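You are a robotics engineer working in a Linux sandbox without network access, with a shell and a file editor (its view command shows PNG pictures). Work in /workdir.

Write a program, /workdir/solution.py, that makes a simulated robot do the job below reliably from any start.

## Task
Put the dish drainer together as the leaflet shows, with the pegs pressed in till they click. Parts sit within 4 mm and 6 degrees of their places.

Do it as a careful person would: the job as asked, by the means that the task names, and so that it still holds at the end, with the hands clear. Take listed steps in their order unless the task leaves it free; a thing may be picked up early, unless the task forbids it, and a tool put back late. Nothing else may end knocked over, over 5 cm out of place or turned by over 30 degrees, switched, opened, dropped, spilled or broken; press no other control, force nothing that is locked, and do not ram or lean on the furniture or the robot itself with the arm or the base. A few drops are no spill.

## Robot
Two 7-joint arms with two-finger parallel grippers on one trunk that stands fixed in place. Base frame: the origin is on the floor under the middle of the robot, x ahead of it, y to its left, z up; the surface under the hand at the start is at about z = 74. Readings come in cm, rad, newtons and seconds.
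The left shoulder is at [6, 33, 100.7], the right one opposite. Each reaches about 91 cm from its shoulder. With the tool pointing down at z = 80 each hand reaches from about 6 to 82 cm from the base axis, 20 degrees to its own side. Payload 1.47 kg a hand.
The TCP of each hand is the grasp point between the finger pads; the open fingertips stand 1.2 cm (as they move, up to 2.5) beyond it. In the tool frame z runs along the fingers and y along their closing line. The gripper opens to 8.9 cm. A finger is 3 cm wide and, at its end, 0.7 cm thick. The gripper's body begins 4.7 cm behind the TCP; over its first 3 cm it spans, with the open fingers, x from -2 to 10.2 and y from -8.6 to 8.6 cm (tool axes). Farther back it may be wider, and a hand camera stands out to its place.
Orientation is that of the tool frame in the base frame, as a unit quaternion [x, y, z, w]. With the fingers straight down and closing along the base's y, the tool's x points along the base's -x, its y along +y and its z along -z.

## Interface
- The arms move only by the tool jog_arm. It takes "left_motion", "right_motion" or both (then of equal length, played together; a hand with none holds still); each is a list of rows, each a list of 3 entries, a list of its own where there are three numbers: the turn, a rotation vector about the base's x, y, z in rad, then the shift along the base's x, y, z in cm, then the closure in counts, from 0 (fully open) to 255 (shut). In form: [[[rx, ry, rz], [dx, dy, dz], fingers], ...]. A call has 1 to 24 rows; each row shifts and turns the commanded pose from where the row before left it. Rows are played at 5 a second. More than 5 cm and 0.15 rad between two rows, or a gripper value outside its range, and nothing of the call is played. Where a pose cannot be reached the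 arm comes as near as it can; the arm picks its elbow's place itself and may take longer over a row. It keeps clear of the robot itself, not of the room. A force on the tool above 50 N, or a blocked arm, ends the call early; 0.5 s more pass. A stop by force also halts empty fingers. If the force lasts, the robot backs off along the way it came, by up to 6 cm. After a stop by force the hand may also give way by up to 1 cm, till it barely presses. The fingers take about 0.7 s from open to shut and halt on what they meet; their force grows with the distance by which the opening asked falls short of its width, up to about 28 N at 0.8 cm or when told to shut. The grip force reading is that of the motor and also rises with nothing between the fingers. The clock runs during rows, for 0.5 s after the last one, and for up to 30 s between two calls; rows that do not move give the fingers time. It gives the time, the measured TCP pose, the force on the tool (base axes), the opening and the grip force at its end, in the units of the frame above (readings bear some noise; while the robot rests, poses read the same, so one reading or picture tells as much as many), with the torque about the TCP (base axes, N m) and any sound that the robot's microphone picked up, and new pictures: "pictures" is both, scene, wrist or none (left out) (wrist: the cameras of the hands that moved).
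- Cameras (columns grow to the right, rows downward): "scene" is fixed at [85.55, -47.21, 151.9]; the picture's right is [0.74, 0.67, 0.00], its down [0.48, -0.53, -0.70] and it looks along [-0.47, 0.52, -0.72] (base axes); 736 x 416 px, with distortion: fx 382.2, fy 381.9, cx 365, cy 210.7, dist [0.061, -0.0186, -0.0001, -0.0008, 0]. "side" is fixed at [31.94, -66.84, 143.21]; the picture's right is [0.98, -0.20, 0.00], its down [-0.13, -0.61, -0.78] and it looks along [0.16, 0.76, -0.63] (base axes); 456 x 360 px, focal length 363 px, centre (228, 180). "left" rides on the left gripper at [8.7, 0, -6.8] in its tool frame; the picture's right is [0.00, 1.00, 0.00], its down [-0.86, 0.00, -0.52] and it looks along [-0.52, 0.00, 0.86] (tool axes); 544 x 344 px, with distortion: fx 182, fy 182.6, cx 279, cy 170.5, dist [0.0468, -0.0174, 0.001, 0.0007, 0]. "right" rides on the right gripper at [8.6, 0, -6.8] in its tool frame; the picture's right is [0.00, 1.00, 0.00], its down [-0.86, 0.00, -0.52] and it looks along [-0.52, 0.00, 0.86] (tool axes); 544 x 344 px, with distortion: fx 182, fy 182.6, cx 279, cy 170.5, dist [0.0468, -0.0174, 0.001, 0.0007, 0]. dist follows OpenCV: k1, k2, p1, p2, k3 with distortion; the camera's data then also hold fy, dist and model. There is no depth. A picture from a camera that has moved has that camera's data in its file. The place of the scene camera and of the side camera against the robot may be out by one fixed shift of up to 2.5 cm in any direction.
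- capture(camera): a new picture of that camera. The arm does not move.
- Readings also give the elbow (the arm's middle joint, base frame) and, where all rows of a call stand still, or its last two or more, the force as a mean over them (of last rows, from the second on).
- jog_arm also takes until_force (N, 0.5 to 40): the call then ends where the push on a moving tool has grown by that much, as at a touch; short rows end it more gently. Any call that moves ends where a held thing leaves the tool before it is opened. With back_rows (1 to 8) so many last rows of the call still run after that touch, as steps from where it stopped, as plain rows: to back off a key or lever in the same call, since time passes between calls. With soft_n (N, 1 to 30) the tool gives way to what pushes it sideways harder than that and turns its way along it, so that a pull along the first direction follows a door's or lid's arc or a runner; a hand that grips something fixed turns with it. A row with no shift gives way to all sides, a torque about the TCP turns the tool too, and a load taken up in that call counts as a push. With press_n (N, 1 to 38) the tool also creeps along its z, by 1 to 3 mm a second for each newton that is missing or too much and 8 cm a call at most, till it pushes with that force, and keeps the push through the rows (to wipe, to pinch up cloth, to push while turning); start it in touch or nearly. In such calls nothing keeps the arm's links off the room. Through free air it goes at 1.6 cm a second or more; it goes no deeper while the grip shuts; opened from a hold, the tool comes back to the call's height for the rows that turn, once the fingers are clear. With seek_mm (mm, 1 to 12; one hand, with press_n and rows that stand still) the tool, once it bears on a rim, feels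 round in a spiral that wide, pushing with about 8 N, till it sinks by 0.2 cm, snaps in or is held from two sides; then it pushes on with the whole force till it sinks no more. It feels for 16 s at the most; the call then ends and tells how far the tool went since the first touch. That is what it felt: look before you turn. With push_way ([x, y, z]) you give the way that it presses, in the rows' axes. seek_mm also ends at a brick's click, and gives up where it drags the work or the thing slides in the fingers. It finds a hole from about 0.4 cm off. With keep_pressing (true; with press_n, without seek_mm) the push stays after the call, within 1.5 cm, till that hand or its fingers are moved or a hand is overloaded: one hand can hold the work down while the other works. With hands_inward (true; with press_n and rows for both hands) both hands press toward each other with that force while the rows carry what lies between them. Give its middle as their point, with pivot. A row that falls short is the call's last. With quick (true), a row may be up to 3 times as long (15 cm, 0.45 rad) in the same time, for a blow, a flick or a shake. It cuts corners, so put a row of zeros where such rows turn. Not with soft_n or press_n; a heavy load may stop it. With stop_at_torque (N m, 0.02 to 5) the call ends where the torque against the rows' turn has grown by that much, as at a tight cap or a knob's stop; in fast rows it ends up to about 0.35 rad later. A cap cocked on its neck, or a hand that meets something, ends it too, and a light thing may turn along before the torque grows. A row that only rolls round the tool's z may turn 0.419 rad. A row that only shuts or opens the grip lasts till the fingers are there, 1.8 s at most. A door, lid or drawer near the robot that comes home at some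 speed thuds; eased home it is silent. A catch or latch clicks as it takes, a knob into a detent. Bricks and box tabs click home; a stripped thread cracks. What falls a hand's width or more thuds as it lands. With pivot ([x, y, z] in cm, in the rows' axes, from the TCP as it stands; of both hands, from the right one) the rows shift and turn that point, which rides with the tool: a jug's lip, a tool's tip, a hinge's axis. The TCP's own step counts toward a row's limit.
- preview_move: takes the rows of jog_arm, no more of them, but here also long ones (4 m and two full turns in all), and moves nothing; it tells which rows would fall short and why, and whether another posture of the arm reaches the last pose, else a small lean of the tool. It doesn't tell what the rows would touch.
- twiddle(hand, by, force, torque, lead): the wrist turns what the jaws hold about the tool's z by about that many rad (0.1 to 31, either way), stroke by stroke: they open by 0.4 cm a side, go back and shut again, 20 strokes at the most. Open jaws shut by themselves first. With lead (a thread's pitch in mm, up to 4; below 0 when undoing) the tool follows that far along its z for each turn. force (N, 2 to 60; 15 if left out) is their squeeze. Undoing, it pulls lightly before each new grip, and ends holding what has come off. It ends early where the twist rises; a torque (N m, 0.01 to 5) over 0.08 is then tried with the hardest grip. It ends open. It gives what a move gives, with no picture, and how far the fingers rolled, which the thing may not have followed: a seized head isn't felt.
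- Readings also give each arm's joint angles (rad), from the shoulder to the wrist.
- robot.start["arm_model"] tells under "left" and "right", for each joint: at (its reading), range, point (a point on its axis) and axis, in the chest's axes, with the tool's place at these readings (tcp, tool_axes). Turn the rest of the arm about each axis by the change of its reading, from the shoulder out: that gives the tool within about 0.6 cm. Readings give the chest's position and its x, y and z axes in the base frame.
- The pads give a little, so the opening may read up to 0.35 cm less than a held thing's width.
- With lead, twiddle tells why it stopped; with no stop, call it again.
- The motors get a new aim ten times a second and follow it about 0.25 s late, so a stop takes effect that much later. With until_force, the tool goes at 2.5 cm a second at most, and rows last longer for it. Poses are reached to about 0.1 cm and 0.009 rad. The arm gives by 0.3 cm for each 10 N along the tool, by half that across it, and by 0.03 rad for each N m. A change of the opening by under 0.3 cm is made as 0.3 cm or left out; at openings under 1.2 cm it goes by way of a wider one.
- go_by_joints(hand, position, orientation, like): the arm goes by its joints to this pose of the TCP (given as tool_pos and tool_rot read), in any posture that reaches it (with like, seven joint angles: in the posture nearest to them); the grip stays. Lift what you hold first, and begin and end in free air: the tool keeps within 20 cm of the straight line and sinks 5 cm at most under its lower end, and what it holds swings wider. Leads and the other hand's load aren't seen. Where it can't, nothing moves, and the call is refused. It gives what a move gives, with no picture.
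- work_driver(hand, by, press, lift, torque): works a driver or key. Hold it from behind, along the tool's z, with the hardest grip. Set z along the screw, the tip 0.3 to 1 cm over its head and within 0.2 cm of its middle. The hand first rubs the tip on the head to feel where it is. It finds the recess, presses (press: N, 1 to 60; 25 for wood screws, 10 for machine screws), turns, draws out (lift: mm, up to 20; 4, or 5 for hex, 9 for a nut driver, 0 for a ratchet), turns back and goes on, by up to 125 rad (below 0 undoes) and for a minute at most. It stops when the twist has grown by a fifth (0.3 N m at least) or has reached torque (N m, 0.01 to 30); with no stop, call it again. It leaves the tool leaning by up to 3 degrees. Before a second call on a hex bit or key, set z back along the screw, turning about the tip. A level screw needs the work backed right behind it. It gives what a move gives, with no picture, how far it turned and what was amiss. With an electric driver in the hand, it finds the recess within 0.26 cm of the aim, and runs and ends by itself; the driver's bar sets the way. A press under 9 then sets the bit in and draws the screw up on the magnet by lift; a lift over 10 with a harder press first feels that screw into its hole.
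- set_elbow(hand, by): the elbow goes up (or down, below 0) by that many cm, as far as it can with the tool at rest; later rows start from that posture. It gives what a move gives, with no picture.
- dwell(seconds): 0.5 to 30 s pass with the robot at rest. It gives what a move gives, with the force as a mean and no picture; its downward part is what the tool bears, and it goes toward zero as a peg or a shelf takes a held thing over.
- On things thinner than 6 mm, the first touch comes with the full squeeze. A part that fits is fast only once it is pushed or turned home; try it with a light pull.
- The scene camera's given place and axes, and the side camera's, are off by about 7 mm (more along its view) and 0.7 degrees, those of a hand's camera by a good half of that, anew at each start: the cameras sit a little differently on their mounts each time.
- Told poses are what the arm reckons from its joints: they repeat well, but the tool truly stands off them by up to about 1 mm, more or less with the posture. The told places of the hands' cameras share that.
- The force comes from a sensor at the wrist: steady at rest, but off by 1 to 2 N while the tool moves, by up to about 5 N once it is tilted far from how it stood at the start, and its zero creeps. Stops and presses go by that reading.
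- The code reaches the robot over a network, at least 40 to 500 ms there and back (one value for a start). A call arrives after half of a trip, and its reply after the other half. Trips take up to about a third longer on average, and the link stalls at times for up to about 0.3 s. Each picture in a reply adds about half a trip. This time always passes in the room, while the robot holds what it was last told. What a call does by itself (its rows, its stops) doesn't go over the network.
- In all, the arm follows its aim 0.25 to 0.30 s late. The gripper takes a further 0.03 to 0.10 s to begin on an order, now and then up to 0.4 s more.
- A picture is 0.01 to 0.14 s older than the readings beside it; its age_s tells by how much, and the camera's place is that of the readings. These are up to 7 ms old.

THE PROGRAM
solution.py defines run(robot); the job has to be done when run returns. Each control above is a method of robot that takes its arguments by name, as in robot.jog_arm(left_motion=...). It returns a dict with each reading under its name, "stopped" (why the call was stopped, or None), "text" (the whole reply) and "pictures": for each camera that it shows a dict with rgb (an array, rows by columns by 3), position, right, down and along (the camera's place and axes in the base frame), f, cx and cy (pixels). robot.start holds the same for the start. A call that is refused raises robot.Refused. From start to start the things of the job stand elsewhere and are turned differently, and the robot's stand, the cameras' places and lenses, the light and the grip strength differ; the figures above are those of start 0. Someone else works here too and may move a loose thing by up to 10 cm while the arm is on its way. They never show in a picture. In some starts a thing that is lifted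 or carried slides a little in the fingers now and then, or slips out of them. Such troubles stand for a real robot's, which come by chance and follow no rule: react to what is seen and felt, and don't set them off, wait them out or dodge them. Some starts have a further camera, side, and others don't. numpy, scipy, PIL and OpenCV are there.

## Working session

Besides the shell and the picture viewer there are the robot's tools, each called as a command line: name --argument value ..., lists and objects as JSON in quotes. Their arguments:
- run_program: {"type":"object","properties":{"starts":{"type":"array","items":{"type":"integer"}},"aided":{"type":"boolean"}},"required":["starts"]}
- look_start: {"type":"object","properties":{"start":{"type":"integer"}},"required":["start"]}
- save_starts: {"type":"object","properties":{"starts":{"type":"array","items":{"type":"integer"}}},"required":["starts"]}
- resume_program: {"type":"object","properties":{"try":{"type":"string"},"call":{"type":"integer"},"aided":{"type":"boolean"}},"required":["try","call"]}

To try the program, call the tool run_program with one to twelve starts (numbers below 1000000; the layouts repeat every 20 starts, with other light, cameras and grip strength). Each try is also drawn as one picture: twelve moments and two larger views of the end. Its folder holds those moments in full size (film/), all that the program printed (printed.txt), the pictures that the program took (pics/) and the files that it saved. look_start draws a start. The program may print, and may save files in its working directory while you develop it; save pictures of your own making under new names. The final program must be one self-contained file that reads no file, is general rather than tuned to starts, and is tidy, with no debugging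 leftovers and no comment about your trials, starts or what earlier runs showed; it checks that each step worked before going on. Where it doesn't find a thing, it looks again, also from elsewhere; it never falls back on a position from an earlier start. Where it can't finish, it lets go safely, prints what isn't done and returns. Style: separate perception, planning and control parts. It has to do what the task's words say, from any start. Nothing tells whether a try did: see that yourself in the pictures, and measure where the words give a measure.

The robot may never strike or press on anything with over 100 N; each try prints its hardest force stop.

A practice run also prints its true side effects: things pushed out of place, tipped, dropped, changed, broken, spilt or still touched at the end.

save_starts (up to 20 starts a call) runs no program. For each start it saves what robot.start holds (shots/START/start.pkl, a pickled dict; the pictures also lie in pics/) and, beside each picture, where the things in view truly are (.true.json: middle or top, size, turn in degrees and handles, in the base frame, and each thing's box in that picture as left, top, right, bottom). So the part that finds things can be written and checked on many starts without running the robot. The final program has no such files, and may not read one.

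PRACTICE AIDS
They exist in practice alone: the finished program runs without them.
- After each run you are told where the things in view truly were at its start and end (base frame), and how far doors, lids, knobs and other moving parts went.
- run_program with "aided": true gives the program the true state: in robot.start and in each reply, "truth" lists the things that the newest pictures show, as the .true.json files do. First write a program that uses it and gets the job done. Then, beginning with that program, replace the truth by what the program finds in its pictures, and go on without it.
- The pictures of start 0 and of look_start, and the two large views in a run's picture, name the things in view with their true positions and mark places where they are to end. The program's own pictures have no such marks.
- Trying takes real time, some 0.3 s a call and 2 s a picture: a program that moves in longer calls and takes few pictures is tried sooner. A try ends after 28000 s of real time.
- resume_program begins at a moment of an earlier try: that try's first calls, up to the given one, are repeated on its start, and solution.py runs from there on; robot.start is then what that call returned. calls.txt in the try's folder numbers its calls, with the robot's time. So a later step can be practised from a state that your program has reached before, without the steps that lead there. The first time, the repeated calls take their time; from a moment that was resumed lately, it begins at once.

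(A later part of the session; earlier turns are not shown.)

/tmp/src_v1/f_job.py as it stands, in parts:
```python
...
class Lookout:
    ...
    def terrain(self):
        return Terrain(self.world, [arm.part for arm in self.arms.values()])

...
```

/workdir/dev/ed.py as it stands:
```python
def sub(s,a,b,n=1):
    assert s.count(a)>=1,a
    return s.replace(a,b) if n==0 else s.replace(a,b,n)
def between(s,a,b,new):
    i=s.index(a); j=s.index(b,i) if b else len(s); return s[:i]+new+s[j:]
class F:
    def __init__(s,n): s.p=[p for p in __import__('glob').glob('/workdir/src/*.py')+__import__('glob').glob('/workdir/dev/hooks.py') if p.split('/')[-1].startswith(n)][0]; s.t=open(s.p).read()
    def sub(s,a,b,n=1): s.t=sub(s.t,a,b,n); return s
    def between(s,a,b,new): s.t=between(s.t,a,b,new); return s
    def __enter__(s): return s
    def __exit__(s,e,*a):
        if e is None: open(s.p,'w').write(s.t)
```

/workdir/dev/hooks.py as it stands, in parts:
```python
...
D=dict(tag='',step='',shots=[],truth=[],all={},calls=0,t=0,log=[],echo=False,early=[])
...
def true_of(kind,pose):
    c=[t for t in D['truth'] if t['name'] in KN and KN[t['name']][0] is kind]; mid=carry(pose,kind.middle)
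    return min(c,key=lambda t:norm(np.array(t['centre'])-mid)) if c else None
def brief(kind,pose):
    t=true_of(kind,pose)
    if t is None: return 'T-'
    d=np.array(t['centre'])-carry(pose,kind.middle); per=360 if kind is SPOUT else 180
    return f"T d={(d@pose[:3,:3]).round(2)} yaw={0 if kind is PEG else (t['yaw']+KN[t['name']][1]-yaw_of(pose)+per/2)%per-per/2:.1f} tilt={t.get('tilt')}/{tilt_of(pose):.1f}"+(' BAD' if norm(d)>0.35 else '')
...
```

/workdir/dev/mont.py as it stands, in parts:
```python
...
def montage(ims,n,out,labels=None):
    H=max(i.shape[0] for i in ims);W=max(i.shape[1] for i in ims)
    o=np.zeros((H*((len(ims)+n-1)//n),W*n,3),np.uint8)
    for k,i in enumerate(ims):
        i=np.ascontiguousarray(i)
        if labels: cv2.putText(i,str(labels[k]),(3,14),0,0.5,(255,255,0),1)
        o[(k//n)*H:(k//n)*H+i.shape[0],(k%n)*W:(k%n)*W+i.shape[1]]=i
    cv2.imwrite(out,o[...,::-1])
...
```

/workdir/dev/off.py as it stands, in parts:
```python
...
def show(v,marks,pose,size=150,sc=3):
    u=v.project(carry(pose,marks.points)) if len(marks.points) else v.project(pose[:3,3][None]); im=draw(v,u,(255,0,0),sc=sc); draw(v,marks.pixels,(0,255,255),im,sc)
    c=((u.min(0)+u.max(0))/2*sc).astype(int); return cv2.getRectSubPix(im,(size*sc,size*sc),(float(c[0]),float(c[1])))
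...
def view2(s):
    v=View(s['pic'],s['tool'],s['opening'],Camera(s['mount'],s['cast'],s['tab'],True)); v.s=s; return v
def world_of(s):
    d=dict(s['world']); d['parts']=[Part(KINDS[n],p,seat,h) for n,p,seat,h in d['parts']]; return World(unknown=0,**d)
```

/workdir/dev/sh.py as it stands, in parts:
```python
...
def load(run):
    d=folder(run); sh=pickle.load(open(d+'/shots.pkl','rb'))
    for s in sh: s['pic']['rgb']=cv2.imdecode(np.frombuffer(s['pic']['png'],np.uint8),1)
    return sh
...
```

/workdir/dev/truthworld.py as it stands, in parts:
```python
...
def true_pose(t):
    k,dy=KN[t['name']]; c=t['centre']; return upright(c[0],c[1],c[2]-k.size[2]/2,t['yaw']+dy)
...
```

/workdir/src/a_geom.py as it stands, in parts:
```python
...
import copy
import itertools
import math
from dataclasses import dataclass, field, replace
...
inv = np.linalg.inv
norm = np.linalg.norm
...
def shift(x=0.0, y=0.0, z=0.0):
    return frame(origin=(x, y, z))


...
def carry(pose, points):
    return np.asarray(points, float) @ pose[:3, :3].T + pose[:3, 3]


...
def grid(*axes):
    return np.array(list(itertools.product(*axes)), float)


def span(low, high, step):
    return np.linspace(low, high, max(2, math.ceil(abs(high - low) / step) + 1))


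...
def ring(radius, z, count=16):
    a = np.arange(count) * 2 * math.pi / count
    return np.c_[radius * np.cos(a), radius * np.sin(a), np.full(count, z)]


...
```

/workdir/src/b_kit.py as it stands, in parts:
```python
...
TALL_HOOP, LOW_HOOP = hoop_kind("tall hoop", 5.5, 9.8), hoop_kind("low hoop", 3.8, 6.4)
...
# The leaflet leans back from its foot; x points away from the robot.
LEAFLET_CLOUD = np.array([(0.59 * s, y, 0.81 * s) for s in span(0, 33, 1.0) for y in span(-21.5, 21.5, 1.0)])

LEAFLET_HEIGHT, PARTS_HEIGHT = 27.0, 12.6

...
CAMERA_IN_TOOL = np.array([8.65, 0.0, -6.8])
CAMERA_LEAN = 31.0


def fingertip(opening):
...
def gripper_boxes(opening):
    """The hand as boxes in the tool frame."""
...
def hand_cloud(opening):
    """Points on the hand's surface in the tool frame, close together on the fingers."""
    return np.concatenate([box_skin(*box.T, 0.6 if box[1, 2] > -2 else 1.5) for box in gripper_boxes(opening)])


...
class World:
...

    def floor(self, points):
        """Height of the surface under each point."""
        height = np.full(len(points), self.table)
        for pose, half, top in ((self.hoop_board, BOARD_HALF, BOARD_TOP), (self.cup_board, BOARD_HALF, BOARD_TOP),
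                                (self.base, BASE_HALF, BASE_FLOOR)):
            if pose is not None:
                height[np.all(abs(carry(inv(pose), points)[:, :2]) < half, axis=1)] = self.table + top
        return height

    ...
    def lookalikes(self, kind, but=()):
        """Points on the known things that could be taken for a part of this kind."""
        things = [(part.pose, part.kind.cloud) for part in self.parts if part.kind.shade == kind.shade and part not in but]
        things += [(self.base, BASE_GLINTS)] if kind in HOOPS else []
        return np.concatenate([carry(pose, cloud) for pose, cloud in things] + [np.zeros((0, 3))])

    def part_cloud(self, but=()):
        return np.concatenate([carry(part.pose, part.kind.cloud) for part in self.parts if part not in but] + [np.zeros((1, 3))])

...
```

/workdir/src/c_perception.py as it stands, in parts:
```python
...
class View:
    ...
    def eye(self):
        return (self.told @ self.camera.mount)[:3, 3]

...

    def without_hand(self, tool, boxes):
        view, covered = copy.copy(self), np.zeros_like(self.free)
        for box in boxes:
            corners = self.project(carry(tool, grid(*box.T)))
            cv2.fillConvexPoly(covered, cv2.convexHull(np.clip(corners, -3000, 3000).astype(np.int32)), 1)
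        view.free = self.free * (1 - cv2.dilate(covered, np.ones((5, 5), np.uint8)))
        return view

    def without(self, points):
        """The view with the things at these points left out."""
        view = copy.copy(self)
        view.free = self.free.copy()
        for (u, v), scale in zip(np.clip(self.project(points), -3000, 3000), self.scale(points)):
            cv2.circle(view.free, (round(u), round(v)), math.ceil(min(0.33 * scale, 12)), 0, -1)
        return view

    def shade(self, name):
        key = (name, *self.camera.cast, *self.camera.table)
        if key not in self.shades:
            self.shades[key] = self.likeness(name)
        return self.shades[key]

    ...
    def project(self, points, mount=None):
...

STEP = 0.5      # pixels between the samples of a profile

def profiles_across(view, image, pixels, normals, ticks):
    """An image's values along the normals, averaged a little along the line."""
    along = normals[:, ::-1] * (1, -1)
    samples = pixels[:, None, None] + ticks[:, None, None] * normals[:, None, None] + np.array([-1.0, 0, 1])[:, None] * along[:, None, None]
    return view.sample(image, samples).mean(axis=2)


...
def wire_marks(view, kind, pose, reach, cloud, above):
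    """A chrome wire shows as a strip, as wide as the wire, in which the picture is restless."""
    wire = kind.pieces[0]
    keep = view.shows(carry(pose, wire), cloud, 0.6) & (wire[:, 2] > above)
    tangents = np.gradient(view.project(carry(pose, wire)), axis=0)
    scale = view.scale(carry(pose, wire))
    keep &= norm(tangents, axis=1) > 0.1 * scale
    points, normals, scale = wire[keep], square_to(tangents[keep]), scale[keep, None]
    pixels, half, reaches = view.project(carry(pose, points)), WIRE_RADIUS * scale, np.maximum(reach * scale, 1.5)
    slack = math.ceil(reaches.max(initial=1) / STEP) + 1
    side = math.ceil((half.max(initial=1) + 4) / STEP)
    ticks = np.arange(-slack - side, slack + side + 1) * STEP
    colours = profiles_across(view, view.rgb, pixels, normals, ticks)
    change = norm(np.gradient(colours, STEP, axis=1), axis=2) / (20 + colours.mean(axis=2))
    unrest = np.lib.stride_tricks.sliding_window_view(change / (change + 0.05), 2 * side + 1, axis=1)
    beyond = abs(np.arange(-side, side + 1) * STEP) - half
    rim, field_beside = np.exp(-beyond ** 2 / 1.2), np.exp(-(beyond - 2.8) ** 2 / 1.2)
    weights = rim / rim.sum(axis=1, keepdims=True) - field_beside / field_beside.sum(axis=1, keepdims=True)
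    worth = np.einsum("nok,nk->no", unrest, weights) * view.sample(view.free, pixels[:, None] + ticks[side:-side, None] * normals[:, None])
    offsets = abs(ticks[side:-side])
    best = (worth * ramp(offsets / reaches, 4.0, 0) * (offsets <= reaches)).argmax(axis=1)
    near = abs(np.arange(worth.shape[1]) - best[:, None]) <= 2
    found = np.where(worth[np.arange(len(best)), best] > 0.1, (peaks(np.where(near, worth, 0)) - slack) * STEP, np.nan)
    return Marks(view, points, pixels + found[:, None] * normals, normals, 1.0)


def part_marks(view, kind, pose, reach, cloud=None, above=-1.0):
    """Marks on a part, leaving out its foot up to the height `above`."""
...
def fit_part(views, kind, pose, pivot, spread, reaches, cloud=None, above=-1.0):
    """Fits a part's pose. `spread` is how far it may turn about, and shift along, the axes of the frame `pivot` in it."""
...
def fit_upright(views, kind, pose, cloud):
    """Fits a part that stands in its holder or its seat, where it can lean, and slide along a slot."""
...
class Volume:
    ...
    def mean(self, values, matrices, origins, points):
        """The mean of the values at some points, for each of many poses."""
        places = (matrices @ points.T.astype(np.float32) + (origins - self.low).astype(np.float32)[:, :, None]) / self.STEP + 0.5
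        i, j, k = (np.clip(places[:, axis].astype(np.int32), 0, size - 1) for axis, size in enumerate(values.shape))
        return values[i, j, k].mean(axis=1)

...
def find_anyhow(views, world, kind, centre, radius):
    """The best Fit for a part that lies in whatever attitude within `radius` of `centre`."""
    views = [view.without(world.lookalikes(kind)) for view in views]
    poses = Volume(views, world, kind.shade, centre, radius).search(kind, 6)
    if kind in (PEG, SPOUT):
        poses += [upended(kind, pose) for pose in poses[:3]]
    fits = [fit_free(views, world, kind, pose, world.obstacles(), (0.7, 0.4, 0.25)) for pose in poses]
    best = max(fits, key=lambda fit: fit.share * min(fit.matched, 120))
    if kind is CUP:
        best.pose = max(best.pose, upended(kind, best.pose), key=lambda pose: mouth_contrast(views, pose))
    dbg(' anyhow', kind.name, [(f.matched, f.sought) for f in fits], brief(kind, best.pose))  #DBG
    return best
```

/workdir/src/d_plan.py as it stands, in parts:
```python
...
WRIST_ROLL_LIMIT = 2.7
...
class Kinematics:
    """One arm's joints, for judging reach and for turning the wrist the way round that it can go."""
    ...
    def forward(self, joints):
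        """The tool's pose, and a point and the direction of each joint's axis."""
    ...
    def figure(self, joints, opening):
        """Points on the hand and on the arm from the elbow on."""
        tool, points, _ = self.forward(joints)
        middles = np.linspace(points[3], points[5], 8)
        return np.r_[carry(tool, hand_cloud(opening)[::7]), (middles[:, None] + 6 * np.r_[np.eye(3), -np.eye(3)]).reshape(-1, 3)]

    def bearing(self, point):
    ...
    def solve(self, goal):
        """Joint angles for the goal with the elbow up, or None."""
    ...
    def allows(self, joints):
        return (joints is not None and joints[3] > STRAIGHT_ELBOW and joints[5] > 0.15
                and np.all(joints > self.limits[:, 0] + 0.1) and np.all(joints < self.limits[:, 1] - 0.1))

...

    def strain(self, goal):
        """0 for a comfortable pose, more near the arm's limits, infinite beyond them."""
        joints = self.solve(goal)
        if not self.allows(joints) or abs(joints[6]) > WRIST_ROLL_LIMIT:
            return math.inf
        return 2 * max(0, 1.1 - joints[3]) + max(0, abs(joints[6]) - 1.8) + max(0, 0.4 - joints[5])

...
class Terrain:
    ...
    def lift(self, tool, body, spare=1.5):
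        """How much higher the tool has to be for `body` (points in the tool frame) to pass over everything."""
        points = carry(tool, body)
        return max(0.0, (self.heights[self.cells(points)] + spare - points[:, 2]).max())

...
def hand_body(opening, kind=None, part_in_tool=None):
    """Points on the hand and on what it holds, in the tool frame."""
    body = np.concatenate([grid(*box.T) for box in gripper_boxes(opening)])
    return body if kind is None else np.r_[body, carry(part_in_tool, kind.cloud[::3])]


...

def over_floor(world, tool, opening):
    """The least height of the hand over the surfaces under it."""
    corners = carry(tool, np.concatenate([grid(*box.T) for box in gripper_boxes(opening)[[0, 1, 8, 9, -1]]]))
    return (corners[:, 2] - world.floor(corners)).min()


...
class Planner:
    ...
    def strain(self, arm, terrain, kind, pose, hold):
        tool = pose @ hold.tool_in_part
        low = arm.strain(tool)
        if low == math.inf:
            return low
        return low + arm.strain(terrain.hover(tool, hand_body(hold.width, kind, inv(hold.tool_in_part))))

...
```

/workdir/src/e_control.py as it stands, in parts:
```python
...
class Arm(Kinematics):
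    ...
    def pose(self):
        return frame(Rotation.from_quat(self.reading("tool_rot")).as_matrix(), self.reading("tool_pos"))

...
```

View /tmp/a.png

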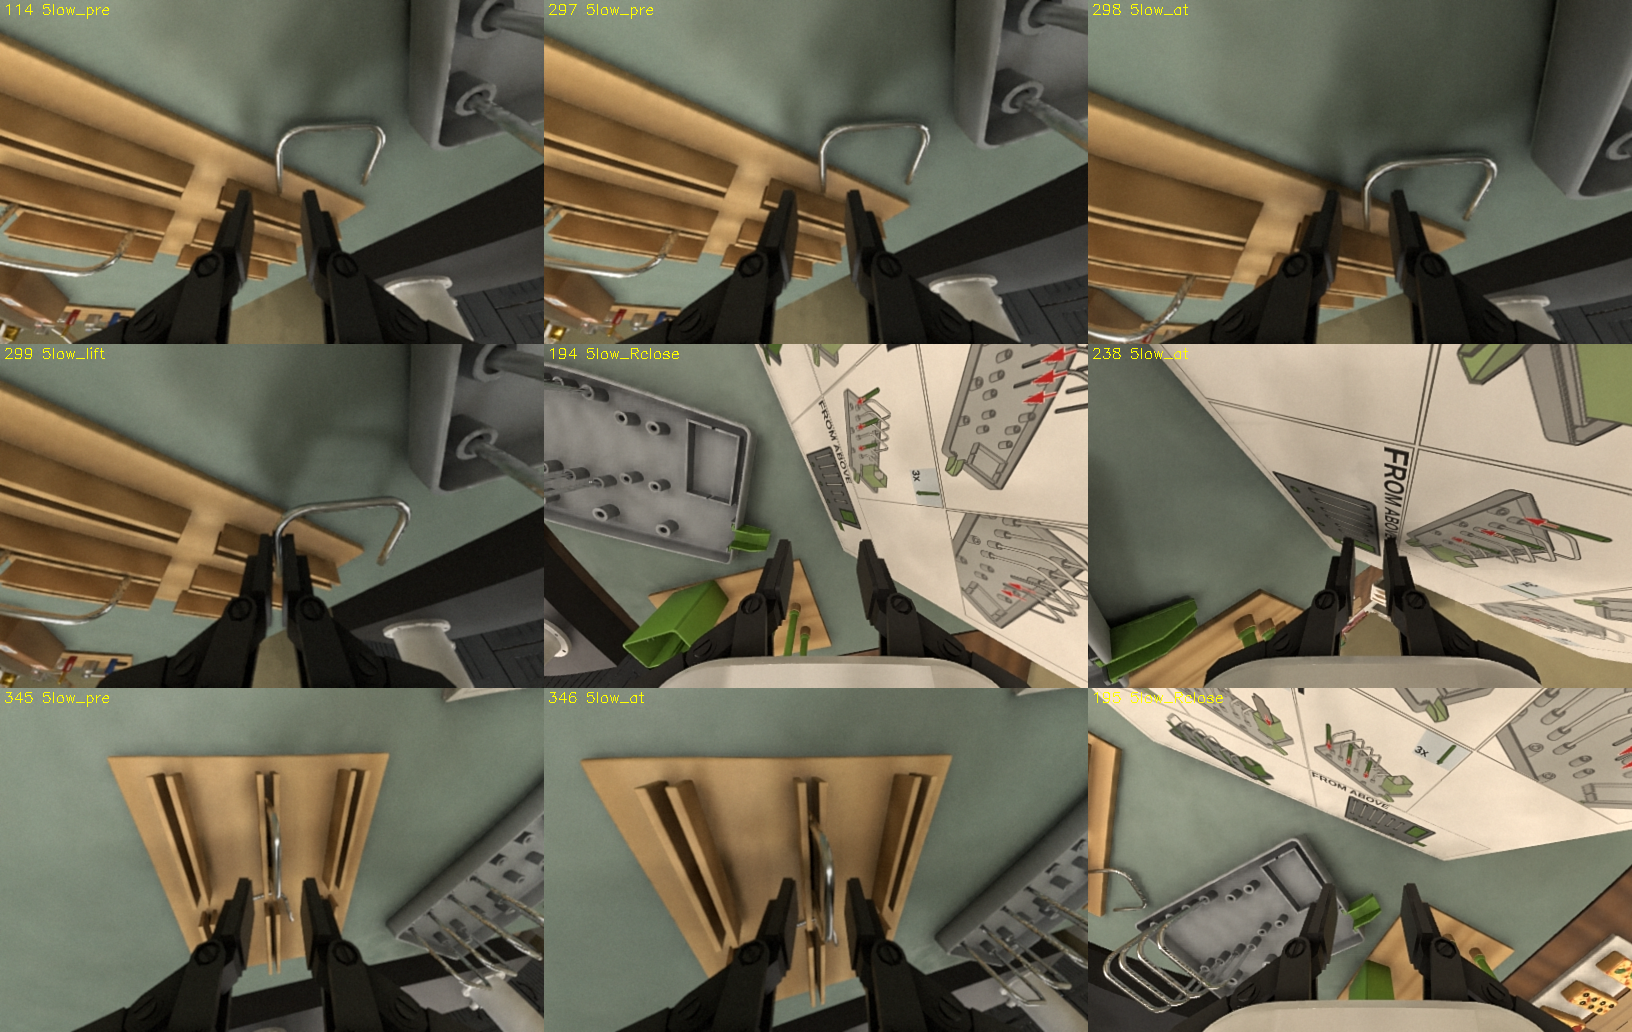

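```bash
cd /workdir/dev; export OMP_NUM_THREADS=1; python3 - <<'E'
from off import *
sh=load('13.6')
last={}
for i,s in enumerate(sh):
    for t in s['truth']:
        if t['name'] in('drainer base','cutlery cup','leaflet','hoop board','cutlery cup board'):
            c=np.array(t['centre']+[t['yaw']/5])
            if t['name'] in last and abs(c-last[t['name']]).max()>0.19: print(i,s['tag'],s['call'],t['name'],last[t['name']],c)
            last[t['name']]=c
st=pickle.load(open('/workdir/shots/6/start.pkl','rb'))
k=Kinematics(st,'right'); tool,p,a=k.forward(k.home); print(carry(inv(tool),p)); print(k.limits, k.home)
E
grep -n "STOP\|== hand" ../runs/013_start6/log.txt | cut -c1-250; grep -c . ../runs/013_start2/log.txt; sed -n '/== 6/,$p' ../runs/013_start2/log.txt | grep -v "latest\|side base\| base "| cut -c1-230
```

```text
39 0spo_in 133 drainer base [51.3 -9.1 75.6 -6.8] [50.8 -9.  75.6 -7. ]
203 5low_Rover 640 leaflet [ 83.6  -9.4  87.3 -17. ] [ 83.9  -9.4  87.3 -17. ]
238 5low_at 742 leaflet [ 83.9  -9.4  87.3 -17. ] [ 84.6  -9.3  87.3 -16.6]
245 5low_Rrebase 773 leaflet [ 84.6  -9.3  87.3 -16.6] [ 84.8  -9.3  87.3 -16.6]
300 5low_Rover 941 cutlery cup [ 47.8 -32.6  79.6  18.6] [ 48.2 -32.6  79.6  18.6]
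[[ 48.11   -5.48    0.656]
 [ 48.11   -5.48    0.656]
 [ 44.727 -17.155 -26.001]
 [ 39.747 -15.465 -26.111]
 [  6.848  -3.295 -24.68 ]
 [  6.848  -3.295 -24.68 ]
 [ -0.001   0.007 -14.98 ]]
[[-3.054  3.054]
 [-2.025  2.059]
 [-3.054  3.054]
 [-0.052  3.159]
 [-3.054  3.054]
 [-1.658  3.107]
 [-3.054  3.054]] [-1.289  0.428  1.62   1.86  -0.441  1.328 -2.693]
180:  STOP 341 hover stopped in row 12 (left hand): the held thing left the tool; the commanded pose is now the measured one 0.0 4.64 [50.77, 14.81, 94.77] [24.01, -52.07, 108.03]
349:== hand over to right cost 1.3 fitting True w 0.6 at [0.  0.  6.1] leans 25 75 call 931
350:  STOP 936 give stopped in row 7 (right hand): the arm was blocked (hand on something outside); the commanded pose is now the measured one 0.62 3.0 [47.85, 2.62, 92.03] [45.03, -15.23, 92.75]
367:  STOP 985 over stopped in row 1 (left hand): the held thing left the tool; the commanded pose is now the measured one 0.0 3.0 [55.0, 26.97, 100.99] [23.98, -51.99, 107.92]
318
== 6low_ left cost 0.2 lean 22 w 0.6 at [0.  0.  6.1] fitting True aside False t 643.9 call 311
 part pre 19 23 [-0.03 -0.01 -0.  ] T d=[-0.01 -0.08  0.  ] yaw=0.2 tilt=0/0.2
 part at 40 46 [-0.01 -0.04 -0.01] T d=[ 0.   -0.04  0.01] yaw=0.2 tilt=0/0.3
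 grip 0.55 21.4 [-0.9  0.6 -0.2]
 held lift 0.55 prior T d=[-0.17 -0.05 -0.01] yaw=0.4 tilt=1/0.2 17/19 -> T d=[-0.1  -0.03 -0.02] yaw=0.3 tilt=1/0.9
 held hover 0.55 prior T d=[-0.03 -0.12  0.03] yaw=-0.1 tilt=0/0.3 15/17 -> T d=[-0.03 -0.08  0.04] yaw=-0.1 tilt=0/0.3
 watcher (array([ 44.08, -36.52,  90.11]), 73)
 held near 0.55 prior T d=[-0.09 -0.    0.04] yaw=0.2 tilt=1/0.2 | 19/21 [0.06 0.09 0.01] [ 0.4 -0.1] | 25/28 [0.06 0.09 0.01] [ 0.5 -0.1] | 22/24 [-0.27  0.26  0.26] [6.1 5.4] -> T d=[-0.14 -0.09  0.03] yaw=0.1 tilt=1/0.4
 in [0 0] [-0.02 -0.06  0.01] call 342
 held in 0.55 prior T d=[-0.05 -0.04  0.01] yaw=0.1 tilt=0/0.5 | 13/17 [ 0.   -0.03 -0.02] [-0.2  0.1] | 14/18 [ 0.   -0.03 -0.02] [-0.2  0.1] | 16/19 [-0.02 -0.18 -0.  ] [-3.   4.5] -> T d=[-0.03  0.13  0.02] yaw=-1.5 tilt=0/5.0
 stands low hoop out 24 27 [-0.08 -0.03  0.  ] T d=[-0.09 -0.12  0.02] yaw=0.1 tilt=0/0.6
== 7cup_ right cost 1.1 lean 10 w 5.6 at [0.  0.  7.8] fitting True aside False t 717.7 call 348
 part see 186 238 [ 0.01  0.05 -0.01] T d=[-0.03 -0.12 -0.04] yaw=-0.0 tilt=0/0.0
 part pre 243 318 [-0.01 -0.01  0.  ] T d=[-0.02 -0.11 -0.04] yaw=-0.2 tilt=0/0.0
 part at 270 383 [-0.   -0.01 -0.01] T d=[-0.02 -0.1  -0.03] yaw=-0.2 tilt=0/0.1
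 grip 5.62 23.1 [0.5 0.1 0.1]
 held lift 5.62 prior T d=[ 0.03 -0.04 -0.  ] yaw=-0.1 tilt=0/0.1 47/53 -> T d=[ 0.09 -0.07  0.11] yaw=-0.1 tilt=0/0.5
 held hover 5.62 prior T d=[ 0.14 -0.12  0.11] yaw=0.2 tilt=1/0.2 49/52 -> T d=[ 0.12 -0.1   0.09] yaw=0.2 tilt=1/0.3
 watcher (array([ 50.29,  -4.67, 101.43]), 37)
 held near 5.62 prior T d=[ 0.1  -0.02  0.06] yaw=0.3 tilt=0/0.0 | 48/53 [-0.04  0.02 -0.02] [-0.1 -0.2] | 93/109 [-0.03  0.03 -0.02] [-0.1 -0.2] | 90/109 [ 0.    0.04 -0.01] [-0.   0.3] -> T d=[ 0.15 -0.05  0.08] yaw=0.3 tilt=0/0
 in [0 0] [ 0.01 -0.01  1.3 ] call 383
  STOP 384 near stopped in row 2 (right hand): it sank and bears again, or is held from two sides; the commanded pose is now the measured one 1.79 5.62 [50.3, -4.72, 101.39] [47.47, -20.88, 84.04]
 in seek [ 0.11 -0.29 -0.02] call 384
    time: 802.3
left_tool_pos: [50.3, -4.72, 101.39]
left_tool_rot: [0.726, 0.61, -0.244, 0.205]
left_contact_force: [-0.2, 0.4, 0.8]
left_mean force: [-0.27, 0.43, 0.4]
left_wrist_torque: [0.02, -0.06, 0.04]
left_opening: 1.79
left_gripper_force: 0.1
left_joint a
 held in 5.62 prior T d=[ 0.1  -0.02  0.09] yaw=0.0 tilt=1/0.6 | 34/43 [-0.02  0.01 -0.01] [-0.   0.1] | 66/84 [-0.01  0.01 -0.01] [-0.   0.2] | 68/83 [ 0.01  0.03 -0.01] [0.  0.5] -> T d=[ 0.11 -0.03  0.1 ] yaw=0.1 tilt=1/0.7
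 stands cup out 88 111 [ 0.18 -0.2  -0.22] T d=[-0.03 -0.16  0.19] yaw=-0.2 tilt=0/0.8
== 8div_ right cost 0.0 lean 0 w 0.3 at [ 0.   0.  10.3] fitting True aside False t 807.3 call 390
 part see 175 180 [ 0.03 -0.02  0.01] T d=[-0.13  0.04 -0.01] yaw=-0.5 tilt=0/0.1
 part pre 237 248 [0. 0. 0.] T d=[-0.13  0.04 -0.01] yaw=-0.5 tilt=0/0.2
 part at 327 341 [0.   0.01 0.01] T d=[-0.14  0.03 -0.02] yaw=-0.3 tilt=0/0.2
 grip 0.31 19.9 [0.3 0.5 0.3]
 held lift 0.31 prior T d=[-0.12  0.01 -0.04] yaw=0.6 tilt=0/0.1 45/49 -> T d=[-0.15  0.01 -0.04] yaw=0.5 tilt=0/0.3
 held hover 0.31 prior T d=[-0.08  0.03 -0.05] yaw=0.1 tilt=0/0.2 51/51 -> T d=[-0.06 -0.02 -0.04] yaw=0.0 tilt=0/0.2
 watcher (array([ 30.51, -14.55,  96.77]), 73)
 held near 0.31 prior T d=[ 0.   -0.06 -0.05] yaw=0.0 tilt=0/0.3 | 51/51 [-0.01 -0.01 -0.  ] [-0.   0.1] | 97/104 [-0.07 -0.01 -0.  ] [-0.   0.4] | 102/107 [-0.19 -0.01  0.01] [-0.  -0.4] -> T d=[ 0.01 -0.05 -0.05] yaw=-0.1 tilt=0
 in [0 0] [ 0.03 -0.05  6.94] call 423
 in on [0.05 0.   0.03] call 424
 held in 0.31 prior T d=[-0.03 -0.05 -0.03] yaw=-0.1 tilt=0/0.3 | 8/8 [-0.    0.03 -0.  ] [0.1 0. ] | 12/18 [ 0.01  0.03 -0.  ] [ 0.1 -0. ] | 14/16 [0.1  0.03 0.25] [0.1 0.6] -> T d=[-0.12 -0.08 -0.28] yaw=-0.1 tilt=0/0.4
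 in [0.14 0.  ] [0.04 0.11 7.  ] call 432
 in on [0.08 0.13 0.29] call 433
 in push [0.08 0.14 0.29] call 434
 held in 0.31 prior T d=[-0.23 -0.04 -0.29] yaw=-0.2 tilt=1/0.2 BAD | 4/4 [-0.    0.02 -0.  ] [0. 0.] | 7/17 [-0.    0.02 -0.  ] [0. 0.] | 7/10 [-0.12  0.02  0.01] [0.  2.8] -> T d=[-0.1  -0.06 -0.3 ] yaw=-0.2 tilt=1/2.8
 in [0.   0.14] [-0.1  -0.01  7.03] call 445
 in on [-0.09  0.01  0.41] call 446
 in push [-0.11  0.05  0.39] call 447
 held in 0.27 prior T d=[-0.05 -0.05 -0.29] yaw=0.2 tilt=3/0.4 | 2/2 [ 0.   -0.01 -0.  ] [ 0. -0.] | 7/9 [ 0.01 -0.01 -0.  ] [ 0.  -0.1] | 9/10 [ 0.27 -0.01 -0.06] [-0.  -2.6] -> T d=[-0.33 -0.04 -0.22] yaw=0.2 tilt=3/2.3 BAD
 in [-0.14  0.  ] [-0.01 -0.19  6.9 ] call 454
 in on [ 0.   -0.16  4.16] call 455
 in push [ 0.15 -0.06  0.26] call 457
 held in 0.27 prior T d=[-0.31 -0.04 -0.16] yaw=0.1 tilt=2/0.4 | 3/3 [ 0.  0. -0.] [ 0. -0.] | 5/10 [-0.  0. -0.] [0. 0.] | 11/13 [-0.14 -0.   -0.06] [0.  1.5] -> T d=[-0.16 -0.04 -0.11] yaw=0.1 tilt=2/1.1
 stands divider out 58 60 [-0.09 -0.07  0.13] T d=[ 0.09  0.01 -0.13] yaw=-0.2 tilt=0/0.5
== 9peg_ right cost 0.0 lean 0 w 1.25 at [0.  0.  9.7] fitting True aside False t 961.2 call 463
 part pre 45 46 [ 0.07 -0.03 -0.  ] T d=[-0.06 -0.09  0.  ] yaw=0.0 tilt=0/0.4
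 part at 117 118 [ 0.03 -0.01  0.  ] T d=[-0.09 -0.08  0.  ] yaw=0.0 tilt=0/0.4
 grip 1.25 22.4 [ 0.4  0.6 -0.1]
 held lift 1.25 prior T d=[ 0.01 -0.12  0.09] yaw=0.0 tilt=1/0.6 47/47 -> T d=[-0.07 -0.1   0.09] yaw=0.0 tilt=1/0.3
 held hover 1.25 prior T d=[-0.08  0.02 -0.  ] yaw=0.0 tilt=1/0.3 42/45 -> T d=[-0.04  0.   -0.05] yaw=0.0 tilt=1/0.4
 watcher (array([ 53.97,  14.56, 102.75]), 37)
 held near 1.25 prior T d=[-0.04 -0.06  0.03] yaw=0.0 tilt=0/0.2 | 42/46 [-0.02  0.02  0.06] [ 0.  -0.3] | 70/75 [-0.03  0.02  0.06] [ 0.1 -0.2] | 69/75 [-0.08  0.02  0.02] [ 0.1 -0.7] -> T d=[-0.02 -0.08 -0.03] yaw=0.0 tilt=0/0.5
 in [0 0] [0.05 0.04 1.15] call 487
 in push [0.04 0.07 0.51] call 488
 held in 1.25 prior T d=[ 0.09 -0.07 -0.01] yaw=0.0 tilt=1/0.5 | 40/42 [ 0.09 -0.04 -0.04] [-0.1 -0.4] | 61/66 [ 0.08 -0.04 -0.04] [-0.1 -0.3] | 58/67 [-0.02 -0.04 -0.19] [-0.1 -1.3] -> T d=[ 0.   -0.03  0.03] yaw=0.0 tilt=1/0.6
  HEARD snap call 491 in
 in 16 [ 0.15  0.04 -0.03] call 491
 stands peg out 76 84 [0.02 0.04 0.01] T d=[ 0.1  -0.09 -0.01] yaw=0.0 tilt=1/0.4
== 10peg_ right cost 0.0 lean 0 w 1.25 at [0.  0.  9.7] fitting True aside False t 1025.4 call 495
 part pre 46 46 [ 0.06 -0.03 -0.  ] T d=[-0.05 -0.1   0.  ] yaw=0.0 tilt=0/0.5
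 part at 117 118 [ 0.03 -0.02 -0.  ] T d=[-0.08 -0.08  0.  ] yaw=0.0 tilt=0/0.5
 grip 1.25 22.7 [0.5 0.7 0. ]
 held lift 1.25 prior T d=[-0.13 -0.   -0.06] yaw=0.0 tilt=0/0.4 47/48 -> T d=[-0.21 -0.06 -0.03] yaw=0.0 tilt=0/0.2
 held hover 1.25 prior T d=[-0.21 -0.1  -0.02] yaw=0.0 tilt=0/0.3 45/49 -> T d=[-0.17 -0.09 -0.07] yaw=0.0 tilt=0/0.3
 watcher (array([ 52.  ,   6.32, 103.07]), 37)
 held near 1.25 prior T d=[-0.11  0.   -0.07] yaw=0.0 tilt=0/0.2 | 46/49 [-0.02  0.02  0.01] [0.1 0.2] | 71/78 [-0.05  0.02  0.01] [0.1 0.4] | 74/79 [-0.21  0.02 -0.16] [ 0.1 -0.6] -> T d=[-0.09 -0.02 -0.08] yaw=0.0 tilt=0/0.2
 in [0 0] [0.07 0.06 1.15] call 521
 in push [0.06 0.08 0.5 ] call 522
 held in 1.25 prior T d=[-0.04 -0.04 -0.1 ] yaw=0.0 tilt=2/0.2 | 37/42 [ 0.1  -0.03  0.03] [-0.1 -1.2] | 45/63 [ 0.09 -0.03  0.04] [-0.1 -1.2] | 58/65 [-0.15 -0.05 -0.18] [-0.1 -3.8] -> T d=[0.12 0.01 0.08] yaw=0.0 tilt=2/4.0
  HEARD snap call 525 in
 in 16 [ 0.28  0.18 -0.12] call 525
 stands peg out 78 81 [-0.09  0.12  0.04] T d=[ 0.09 -0.09 -0.04] yaw=0.0 tilt=2/1.0
== 11peg_ right cost 0.0 lean 0 w 1.25 at [0.  0.  9.7] fitting True aside False t 1083.3 call 529
 part pre 46 46 [ 0.07 -0.01 -0.  ] T d=[-0.04 -0.12  0.  ] yaw=0.0 tilt=0/0.4
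 part at 118 118 [ 0.03 -0.02 -0.01] T d=[-0.07 -0.1   0.01] yaw=0.0 tilt=0/0.5
 grip 1.25 22.6 [ 0.4  0.7 -0.1]
 held lift 1.25 prior T d=[-0.06 -0.06  0.01] yaw=0.0 tilt=0/0.4 47/49 -> T d=[-0.15 -0.12  0.05] yaw=0.0 tilt=0/0.2
 held hover 1.25 prior T d=[-0.08 -0.1   0.02] yaw=0.0 tilt=0/0.3 29/47 -> T d=[-0.05 -0.08 -0.01] yaw=0.0 tilt=0/0.3
 watcher (array([ 49.91,  -1.95, 102.77]), 37)
 held near 1.25 prior T d=[-0.06 -0.01 -0.08] yaw=0.0 tilt=0/0.3 | 45/49 [-0.    0.03  0.  ] [0.1 0.1] | 71/77 [-0.01  0.03  0.  ] [0.1 0.1] | 73/79 [-0.03  0.03 -0.04] [ 0.1 -0.2] -> T d=[-0.05 -0.04 -0.08] yaw=0.0 tilt=0/0.3
 in [0 0] [ 0.06 -0.02  1.08] call 550
 in push [0.04 0.08 0.51] call 551
 held in 1.25 prior T d=[ 0.04 -0.06 -0.01] yaw=0.0 tilt=1/0.3 | 36/43 [ 0.09 -0.03  0.03] [-0.1 -1. ] | 56/66 [ 0.08 -0.03  0.03] [-0.1 -1.1] | 56/62 [ 0.03 -0.04 -0.09] [-0.1 -2.7] -> T d=[-0.05 -0.03 -0.04] yaw=0.0 tilt=1/0.7
  HEARD snap call 554 in
 in 16 [0.26 0.05 0.06] call 554
 stands peg out 75 83 [0.08 0.03 0.09] T d=[-0.05 -0.07 -0.09] yaw=0.0 tilt=1/0.3
 stands spout end 181 295 [-0.02 -0.05 -0.33] T d=[0.18 0.12 0.15] yaw=0.0 tilt=4/3.0
 stands tall hoop end 113 152 [ 0.04 -0.04 -0.08] T d=[ 0.01 -0.1   0.1 ] yaw=-0.0 tilt=0/0.7
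 stands tall hoop end 99 137 [-0.02 -0.38 -0.  ] T d=[ 0.04 -0.1   0.03] yaw=0.1 tilt=5/3.4
 stands tall hoop end 137 157 [ 0.03 -0.01 -0.07] T d=[-0.01 -0.16  0.1 ] yaw=0.4 tilt=0/0.7
 stands tall hoop end 128 153 [-0.03 -0.05 -0.11] T d=[ 0.03 -0.13  0.13] yaw=0.4 tilt=0/0.5
 stands low hoop end 74 82 [ 0.05  0.02 -0.16] T d=[ 0.01 -0.1   0.19] yaw=0.2 tilt=0/0.6
 stands low hoop end 93 103 [ 0.02  0.01 -0.14] T d=[ 0.04 -0.19  0.16] yaw=0.7 tilt=0/0.7
 stands cup end 187 227 [-0.06  0.   -0.3 ] T d=[ 0.07 -0.11  0.27] yaw=0.3 tilt=0/0.4
 stands divider end 118 133 [-0.07 -0.05 -0.  ] T d=[0.08 0.04 0.  ] yaw=0.1 tilt=0/0.2
 stands peg end 176 187 [ 0.05  0.02 -0.04] T d=[ 0.11 -0.1   0.04] yaw=0.0 tilt=0/0.4
 stands peg end 218 231 [ 0.01  0.1  -0.06] T d=[ 0.11 -0.17  0.06] yaw=0.0 tilt=1/1.0
 stands peg end 212 229 [ 0.01  0.05 -0.06] T d=[ 0.05 -0.1   0.05] yaw=0.0 tilt=1/0.7
END t 1175.9 calls 574 pics 171
```

```bash
cd /workdir; export OMP_NUM_THREADS=1; PYTHONPATH=dev python3 - <<'E'
from ed import *
with F('b_') as f:
    f.sub('''    def floor(self, points):
        """Height of the surface under each point."""''','''    def floor(self, points, margin=0.0):
        """Height of the surface under each point, or within the margin beside it."""''')
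    f.sub("abs(carry(inv(pose), points)[:, :2]) < half, axis=1)]","abs(carry(inv(pose), points)[:, :2]) < np.add(half, margin), axis=1)]")
    f.sub('''LEAFLET_HEIGHT, PARTS''','''LEAFLET_TILES = [np.array([(0.59 * s, y, 0.81 * s) for s in (low, low + 6) for y in (left, left + 7.5)])
                 for low in range(-1, 30, 6) for left in np.arange(-22.5, 22, 7.5)]

LEAFLET_HEIGHT, PARTS''')
    f.sub("span(-21.5, 21.5, 1.0)])\n\nLEAFLET_TILES","span(-21.5, 21.5, 1.0)])\nLEAFLET_TILES")
    f.sub('''CAMERA_LEAN = 31.0
''','''CAMERA_LEAN = 31.0
WRIST_SWEEP = np.r_[ring(12.5, -21, 12), ring(12.5, -28, 12)]      # the wrist joint stands off the tool's axis, to any side
''')
with F('c_') as f:
    f.between("    def without_hand(","    def without(",'''    def without_solids(self, solids):
        """The view with some convex things, given by their corners, left out."""
        view, covered = copy.copy(self), np.zeros_like(self.free)
        for corners in solids:
            if carry(inv(self.told), corners)[:, 2].max() > 0:
                cv2.fillConvexPoly(covered, cv2.convexHull(np.clip(self.project(corners), -3000, 3000).astype(np.int32)), 1)
        view.free = self.free * (1 - cv2.dilate(covered, np.ones((5, 5), np.uint8)))
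        return view

    def without_hand(self, tool, boxes):
        return self.without_solids([carry(tool, grid(*box.T)) for box in boxes])

''')
    f.sub('''    views = [view.without(world.lookalikes(kind)) for view in views]
    poses = Volume''','''    leaflet = [] if world.leaflet is None else carry(world.leaflet, LEAFLET_TILES)
    views = [view.without(world.lookalikes(kind)).without_solids(leaflet) for view in views]
    poses = Volume''')
with F('d_') as f:
    f.sub('''        tool, points, _ = self.forward(joints)
        middles = np.linspace(points[3], points[5], 8)
        return np.r_[carry(tool, hand_cloud(opening)[::7]), (middles[:, None] + 6 * np.r_[np.eye(3), -np.eye(3)]).reshape(-1, 3)]
''','''        return np.r_[carry(self.forward(joints)[0], hand_cloud(opening)[::7]), self.forearm(joints)]

    def forearm(self, joints):
        points = self.forward(joints)[1]
        middles = np.r_[np.linspace(points[3], points[5], 8), (points[5:6] + points[6:7]) / 2]
        return (middles[:, None] + 6 * np.r_[np.eye(3), -np.eye(3)]).reshape(-1, 3)
''')
    f.sub('''    def strain(self, goal):
        """0 for a comfortable pose, more near the arm's limits, infinite beyond them."""
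        joints = self.solve(goal)
        if not self.allows(joints) or abs(joints[6]) > WRIST_ROLL_LIMIT:
            return math.inf
''','''    def strain(self, goal, terrain=None):
        """0 for a comfortable pose, more near the arm's limits; infinite beyond them, or if the forearm meets the terrain."""
        joints = self.solve(goal)
        if not self.allows(joints) or abs(joints[6]) > WRIST_ROLL_LIMIT or terrain and terrain.lift(np.eye(4), self.forearm(joints)):
            return math.inf
''')
    f.sub("    body = np.concatenate([grid(*box.T) for box in gripper_boxes(opening)])\n","    body = np.concatenate([grid(*box.T) for box in gripper_boxes(opening)] + [WRIST_SWEEP])\n")
    f.sub("        low = arm.strain(tool)\n","        low = arm.strain(tool, terrain)\n")
    f.sub('''    corners = carry(tool, np.concatenate([grid(*box.T) for box in gripper_boxes(opening)[[0, 1, 8, 9, -1]]]))
    return (corners[:, 2] - world.floor(corners)).min()
''','''    points = carry(tool, underside(opening))
    return (points[:, 2] - world.floor(points, 0.4)).min()
''')
    f.sub('''def over_floor(''','''@functools.cache
def underside(opening):
    """The points of the hand that can come nearest to the table."""
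    boxes = gripper_boxes(opening)
    return np.concatenate([grid(span(*x, 0.5), y, z) for x, y, z in boxes[[0, 1, 8, 9, -1]].transpose(0, 2, 1)])


def over_floor(''')
with F('a_') as f: f.sub("import itertools\n","import functools\nimport itertools\n")
E
cd dev; python3 - <<'E'
from off import *
sh=load('13.6')
for i in (345,346):
    s=sh[i]; w=world_of(s); part=[p for p in w.parts if p.kind is LOW_HOOP and p.in_holder][0]
    D['truth']=s['truth']; print(i,'prior',brief(LOW_HOOP,part.pose), part.pose[:3,3])
    tp=true_pose(true_of(LOW_HOOP,part.pose))
    vs=[view2(sh[j]) for j in range(345,i+1)]
    for p in (part.pose,tp):
      for spread,re_ in (((0.015, 0.003, 0.006, 0.08, 0.08, 0.03),(0.5,0.25)),((0.075, 0.003, 0.006, 0.64, 0.08, 0.03),(1.3,0.9,0.5,0.25))):
        f=fit_part(vs,LOW_HOOP,p,np.eye(4),spread,re_,w.part_cloud([part]),3.8); print('  ',f.matched,f.sought,brief(LOW_HOOP,f.pose))
E
grep -A14 "WORLD t 1800" ../runs/013_start6/log.txt | cut -c1-200; grep -B8 "WORLD t 1800" ../runs/013_start6/log.txt | cut -c1-200
```

```text
345 prior T d=[-0.12 -0.09 -0.  ] yaw=0.3 tilt=0/0.0 [62.622 26.584 74.9  ]
   4 21 T d=[-0.1  -0.28 -0.  ] yaw=-1.3 tilt=0/1.3
   16 21 T d=[-0.02 -0.35 -0.02] yaw=0.2 tilt=0/4.3 BAD
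   17 21 T d=[-0.01 -0.07  0.  ] yaw=-0.1 tilt=0/0.6
   17 21 T d=[ 0.09 -0.31 -0.01] yaw=-0.1 tilt=0/5.0
346 prior T d=[-0.02 -0.35 -0.02] yaw=0.2 tilt=0/4.3 BAD [62.529 26.61  74.9  ]
   18 42 T d=[ 0.01 -0.35 -0.02] yaw=0.0 tilt=0/4.0 BAD
   18 44 T d=[ 4.09 -0.08 -0.02] yaw=1.4 tilt=0/0.7 BAD
   34 43 T d=[ 0.01 -0.07 -0.  ] yaw=-0.1 tilt=0/0.5
   21 44 T d=[ 3.01 -0.04 -0.02] yaw=0.4 tilt=0/0.7 BAD
WORLD t 1800.0 11 base T d=[ 0.02 -0.12] yaw=-0.1
   peg [ 63.86 -33.91  75.1 ] T d=[-0.05 -0.09  0.  ] yaw=0.0 tilt=0/0.0
   peg [ 63.61 -40.41  75.1 ] T d=[-0.01 -0.09  0.  ] yaw=0.0 tilt=0/0.0
   peg [ 63.37 -46.9   75.1 ] T d=[ 0.03 -0.1   0.  ] yaw=0.0 tilt=0/0.0
   divider [ 42.38 -46.62  74.9 ] T d=[-0.08 -0.03  0.  ] yaw=0.1 tilt=0/0.0
   cup [ 48.16 -32.44  74.5 ] T d=[-0.1  -0.12  0.35] yaw=-0.8 tilt=0/1.7 BAD
   low hoop [62.62 26.58 74.9 ] T d=[-0.12 -0.09 -0.  ] yaw=0.3 tilt=0/0.0
   leaflet [-0.16  0.5 ]
 anyhow low hoop [(162, 171), (163, 172), (161, 172), (128, 174), (162, 172), (163, 172)] T d=[ 0.07 -0.07  0.  ] yaw=-12.3 tilt=90/90.5
 anyhow low hoop [(161, 167), (160, 166), (160, 166), (115, 154), (96, 125), (106, 181)] T d=[-0.05  0.14  0.01] yaw=-11.8 tilt=90/88.9
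== 5low_ left cost 1.0 lean 10 w 0.6 at [0.  0.  6.1] fitting True aside False t 1851.3 call 1079
 part pre 16 21 [-0.09  0.26 -0.01] T d=[-0.02 -0.35 -0.02] yaw=0.2 tilt=0/4.3 BAD
   latest 18 23
 part at 18 42 [-0.03  0.    0.  ] T d=[ 0.01 -0.35 -0.02] yaw=0.0 tilt=0/4.0 BAD
   latest 3 23
 free cup 0.41 [ 50.05 -34.99] [(125, 366, 2), (120, 389, 0)]
board 458 481 [55.03 27.02 73.73] -3.294
 holder ['tall hoop', 'low hoop'] [ 0.01 -0.06 -0.07  0.   -0.09 -0.02]
 holder ['tall hoop', 'low hoop'] [ 0.05 -0.08 -0.08  0.   -0.1  -0.1 ]
 holder ['tall hoop', 'low hoop'] [ 0.02  0.07 -0.02  0.   -0.07 -0.1 ]
 holder ['tall hoop', 'low hoop'] [ 0.02 -0.07 -0.08  0.   -0.1   0.03]
 holder ['tall hoop', 'low hoop'] [ 0.13  0.03  0.01  0.85 -0.03 -0.05]
 holder ['tall hoop', 'low hoop'] [ 0.01 -0.05 -0.03  0.   -0.05 -0.1 ]
WORLD t 1800.0 11 base T d=[ 0.02 -0.12] yaw=-0.1
```

```bash
cd /workdir; export OMP_NUM_THREADS=1; PYTHONPATH=dev python3 - <<'E'
from ed import *
with F('c_') as f:
    f.sub('''    offsets = abs(ticks[side:-side])
    best =''','''    wood = np.lib.stride_tricks.sliding_window_view(profiles_across(view, view.shade("wood"), pixels, normals, ticks), 2 * side + 1, axis=1)
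    worth *= 1 - WOODY * np.einsum("nok,nk->no", wood, (beyond < 0) / (beyond < 0).sum(axis=1, keepdims=True))
    offsets = abs(ticks[side:-side])
    best =''')
    f.sub("STEP = 0.5 ","WOODY = 0.7\nSTEP = 0.5 ")
E
cd dev; cat > b1.py <<'E'
from off import *
import off
D['echo']=False
rng=np.random.default_rng(0); cases=[]
for r in sys.argv[1:]:
    sh=load(r)
    for i,s in enumerate(sh):
        if re.fullmatch(r'\d(tal|low)_pre',s['tag']) and i+1<len(sh) and sh[i+1]['tag'].endswith('at'):
            w=world_of(s); part=min(w.parts,key=lambda p:norm(p.centre-sh[i+1]['tool'][:3,3]))
            if not part.in_holder: continue
            D['truth']=s['truth']; t=true_of(part.kind,part.pose)
            for k in range(5): cases.append((view2(s),view2(sh[i+1]),w,part,part.pose@shift(*rng.normal(size=2)*0.1*(k>0)),np.array(t['centre'])))
for wd in (0,0.5,0.7,0.9):
    off.WOODY=wd; out=[]
    for a,b,w,part,p,c in cases:
        f=fit_upright([a],part.kind,p,w.part_cloud([part])); g=fit_upright([a,b],part.kind,f.pose,w.part_cloud([part]))
        out.append([f.share,g.share,*abs((c-carry(f.pose,part.kind.middle))@p[:3,:2]),*abs((c-carry(g.pose,part.kind.middle))@p[:3,:2])])
    out=np.array(out); print(wd,len(out),'mean',out.mean(0),'min',out.min(0)[:2],'max',out.max(0)[2:])
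E
python3 b1.py 13.2 13.6
```

```text
0 60 mean [0.866 0.855 0.113 0.069 0.104 0.063] min [0.696 0.419] max [1.073 0.378 1.033 0.381]
0.5 60 mean [0.841 0.825 0.088 0.073 0.132 0.068] min [0.524 0.31 ] max [0.26  0.441 3.434 0.452]
0.7 60 mean [0.828 0.81  0.09  0.075 0.139 0.068] min [0.476 0.262] max [0.256 0.455 3.907 0.46 ]
0.9 60 mean [0.785 0.766 0.098 0.076 0.085 0.076] min [0.429 0.119] max [0.257 0.456 0.225 0.462]
```

```bash
cd /workdir/dev; export OMP_NUM_THREADS=1; python3 - <<'E'
from off import *
import off
sh=load('13.6'); ims=[]
for i in (345,346):
    s=sh[i]; w=world_of(sh[345]); part=[p for p in w.parts if p.kind is LOW_HOOP and p.in_holder][0]
    v=view2(s); m=part_marks(v,LOW_HOOP,part.pose,0.5,None,3.8)
    ims.append(show(v,m,part.pose,110,5)); u=v.project(carry(part.pose,m.points)); c=((u.min(0)+u.max(0))/2)
    ims.append(cv2.resize(cv2.getRectSubPix((v.shade('wood')*255).astype(np.uint8),(110,110),tuple(map(float,c))),None,fx=5,fy=5)[...,None].repeat(3,2))
    ims.append(cv2.resize(cv2.getRectSubPix((v.shade('metal')*255).astype(np.uint8),(110,110),tuple(map(float,c))),None,fx=5,fy=5)[...,None].repeat(3,2))
montage(ims,3,'/tmp/a.png')
E
```

```text
(no output)
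```

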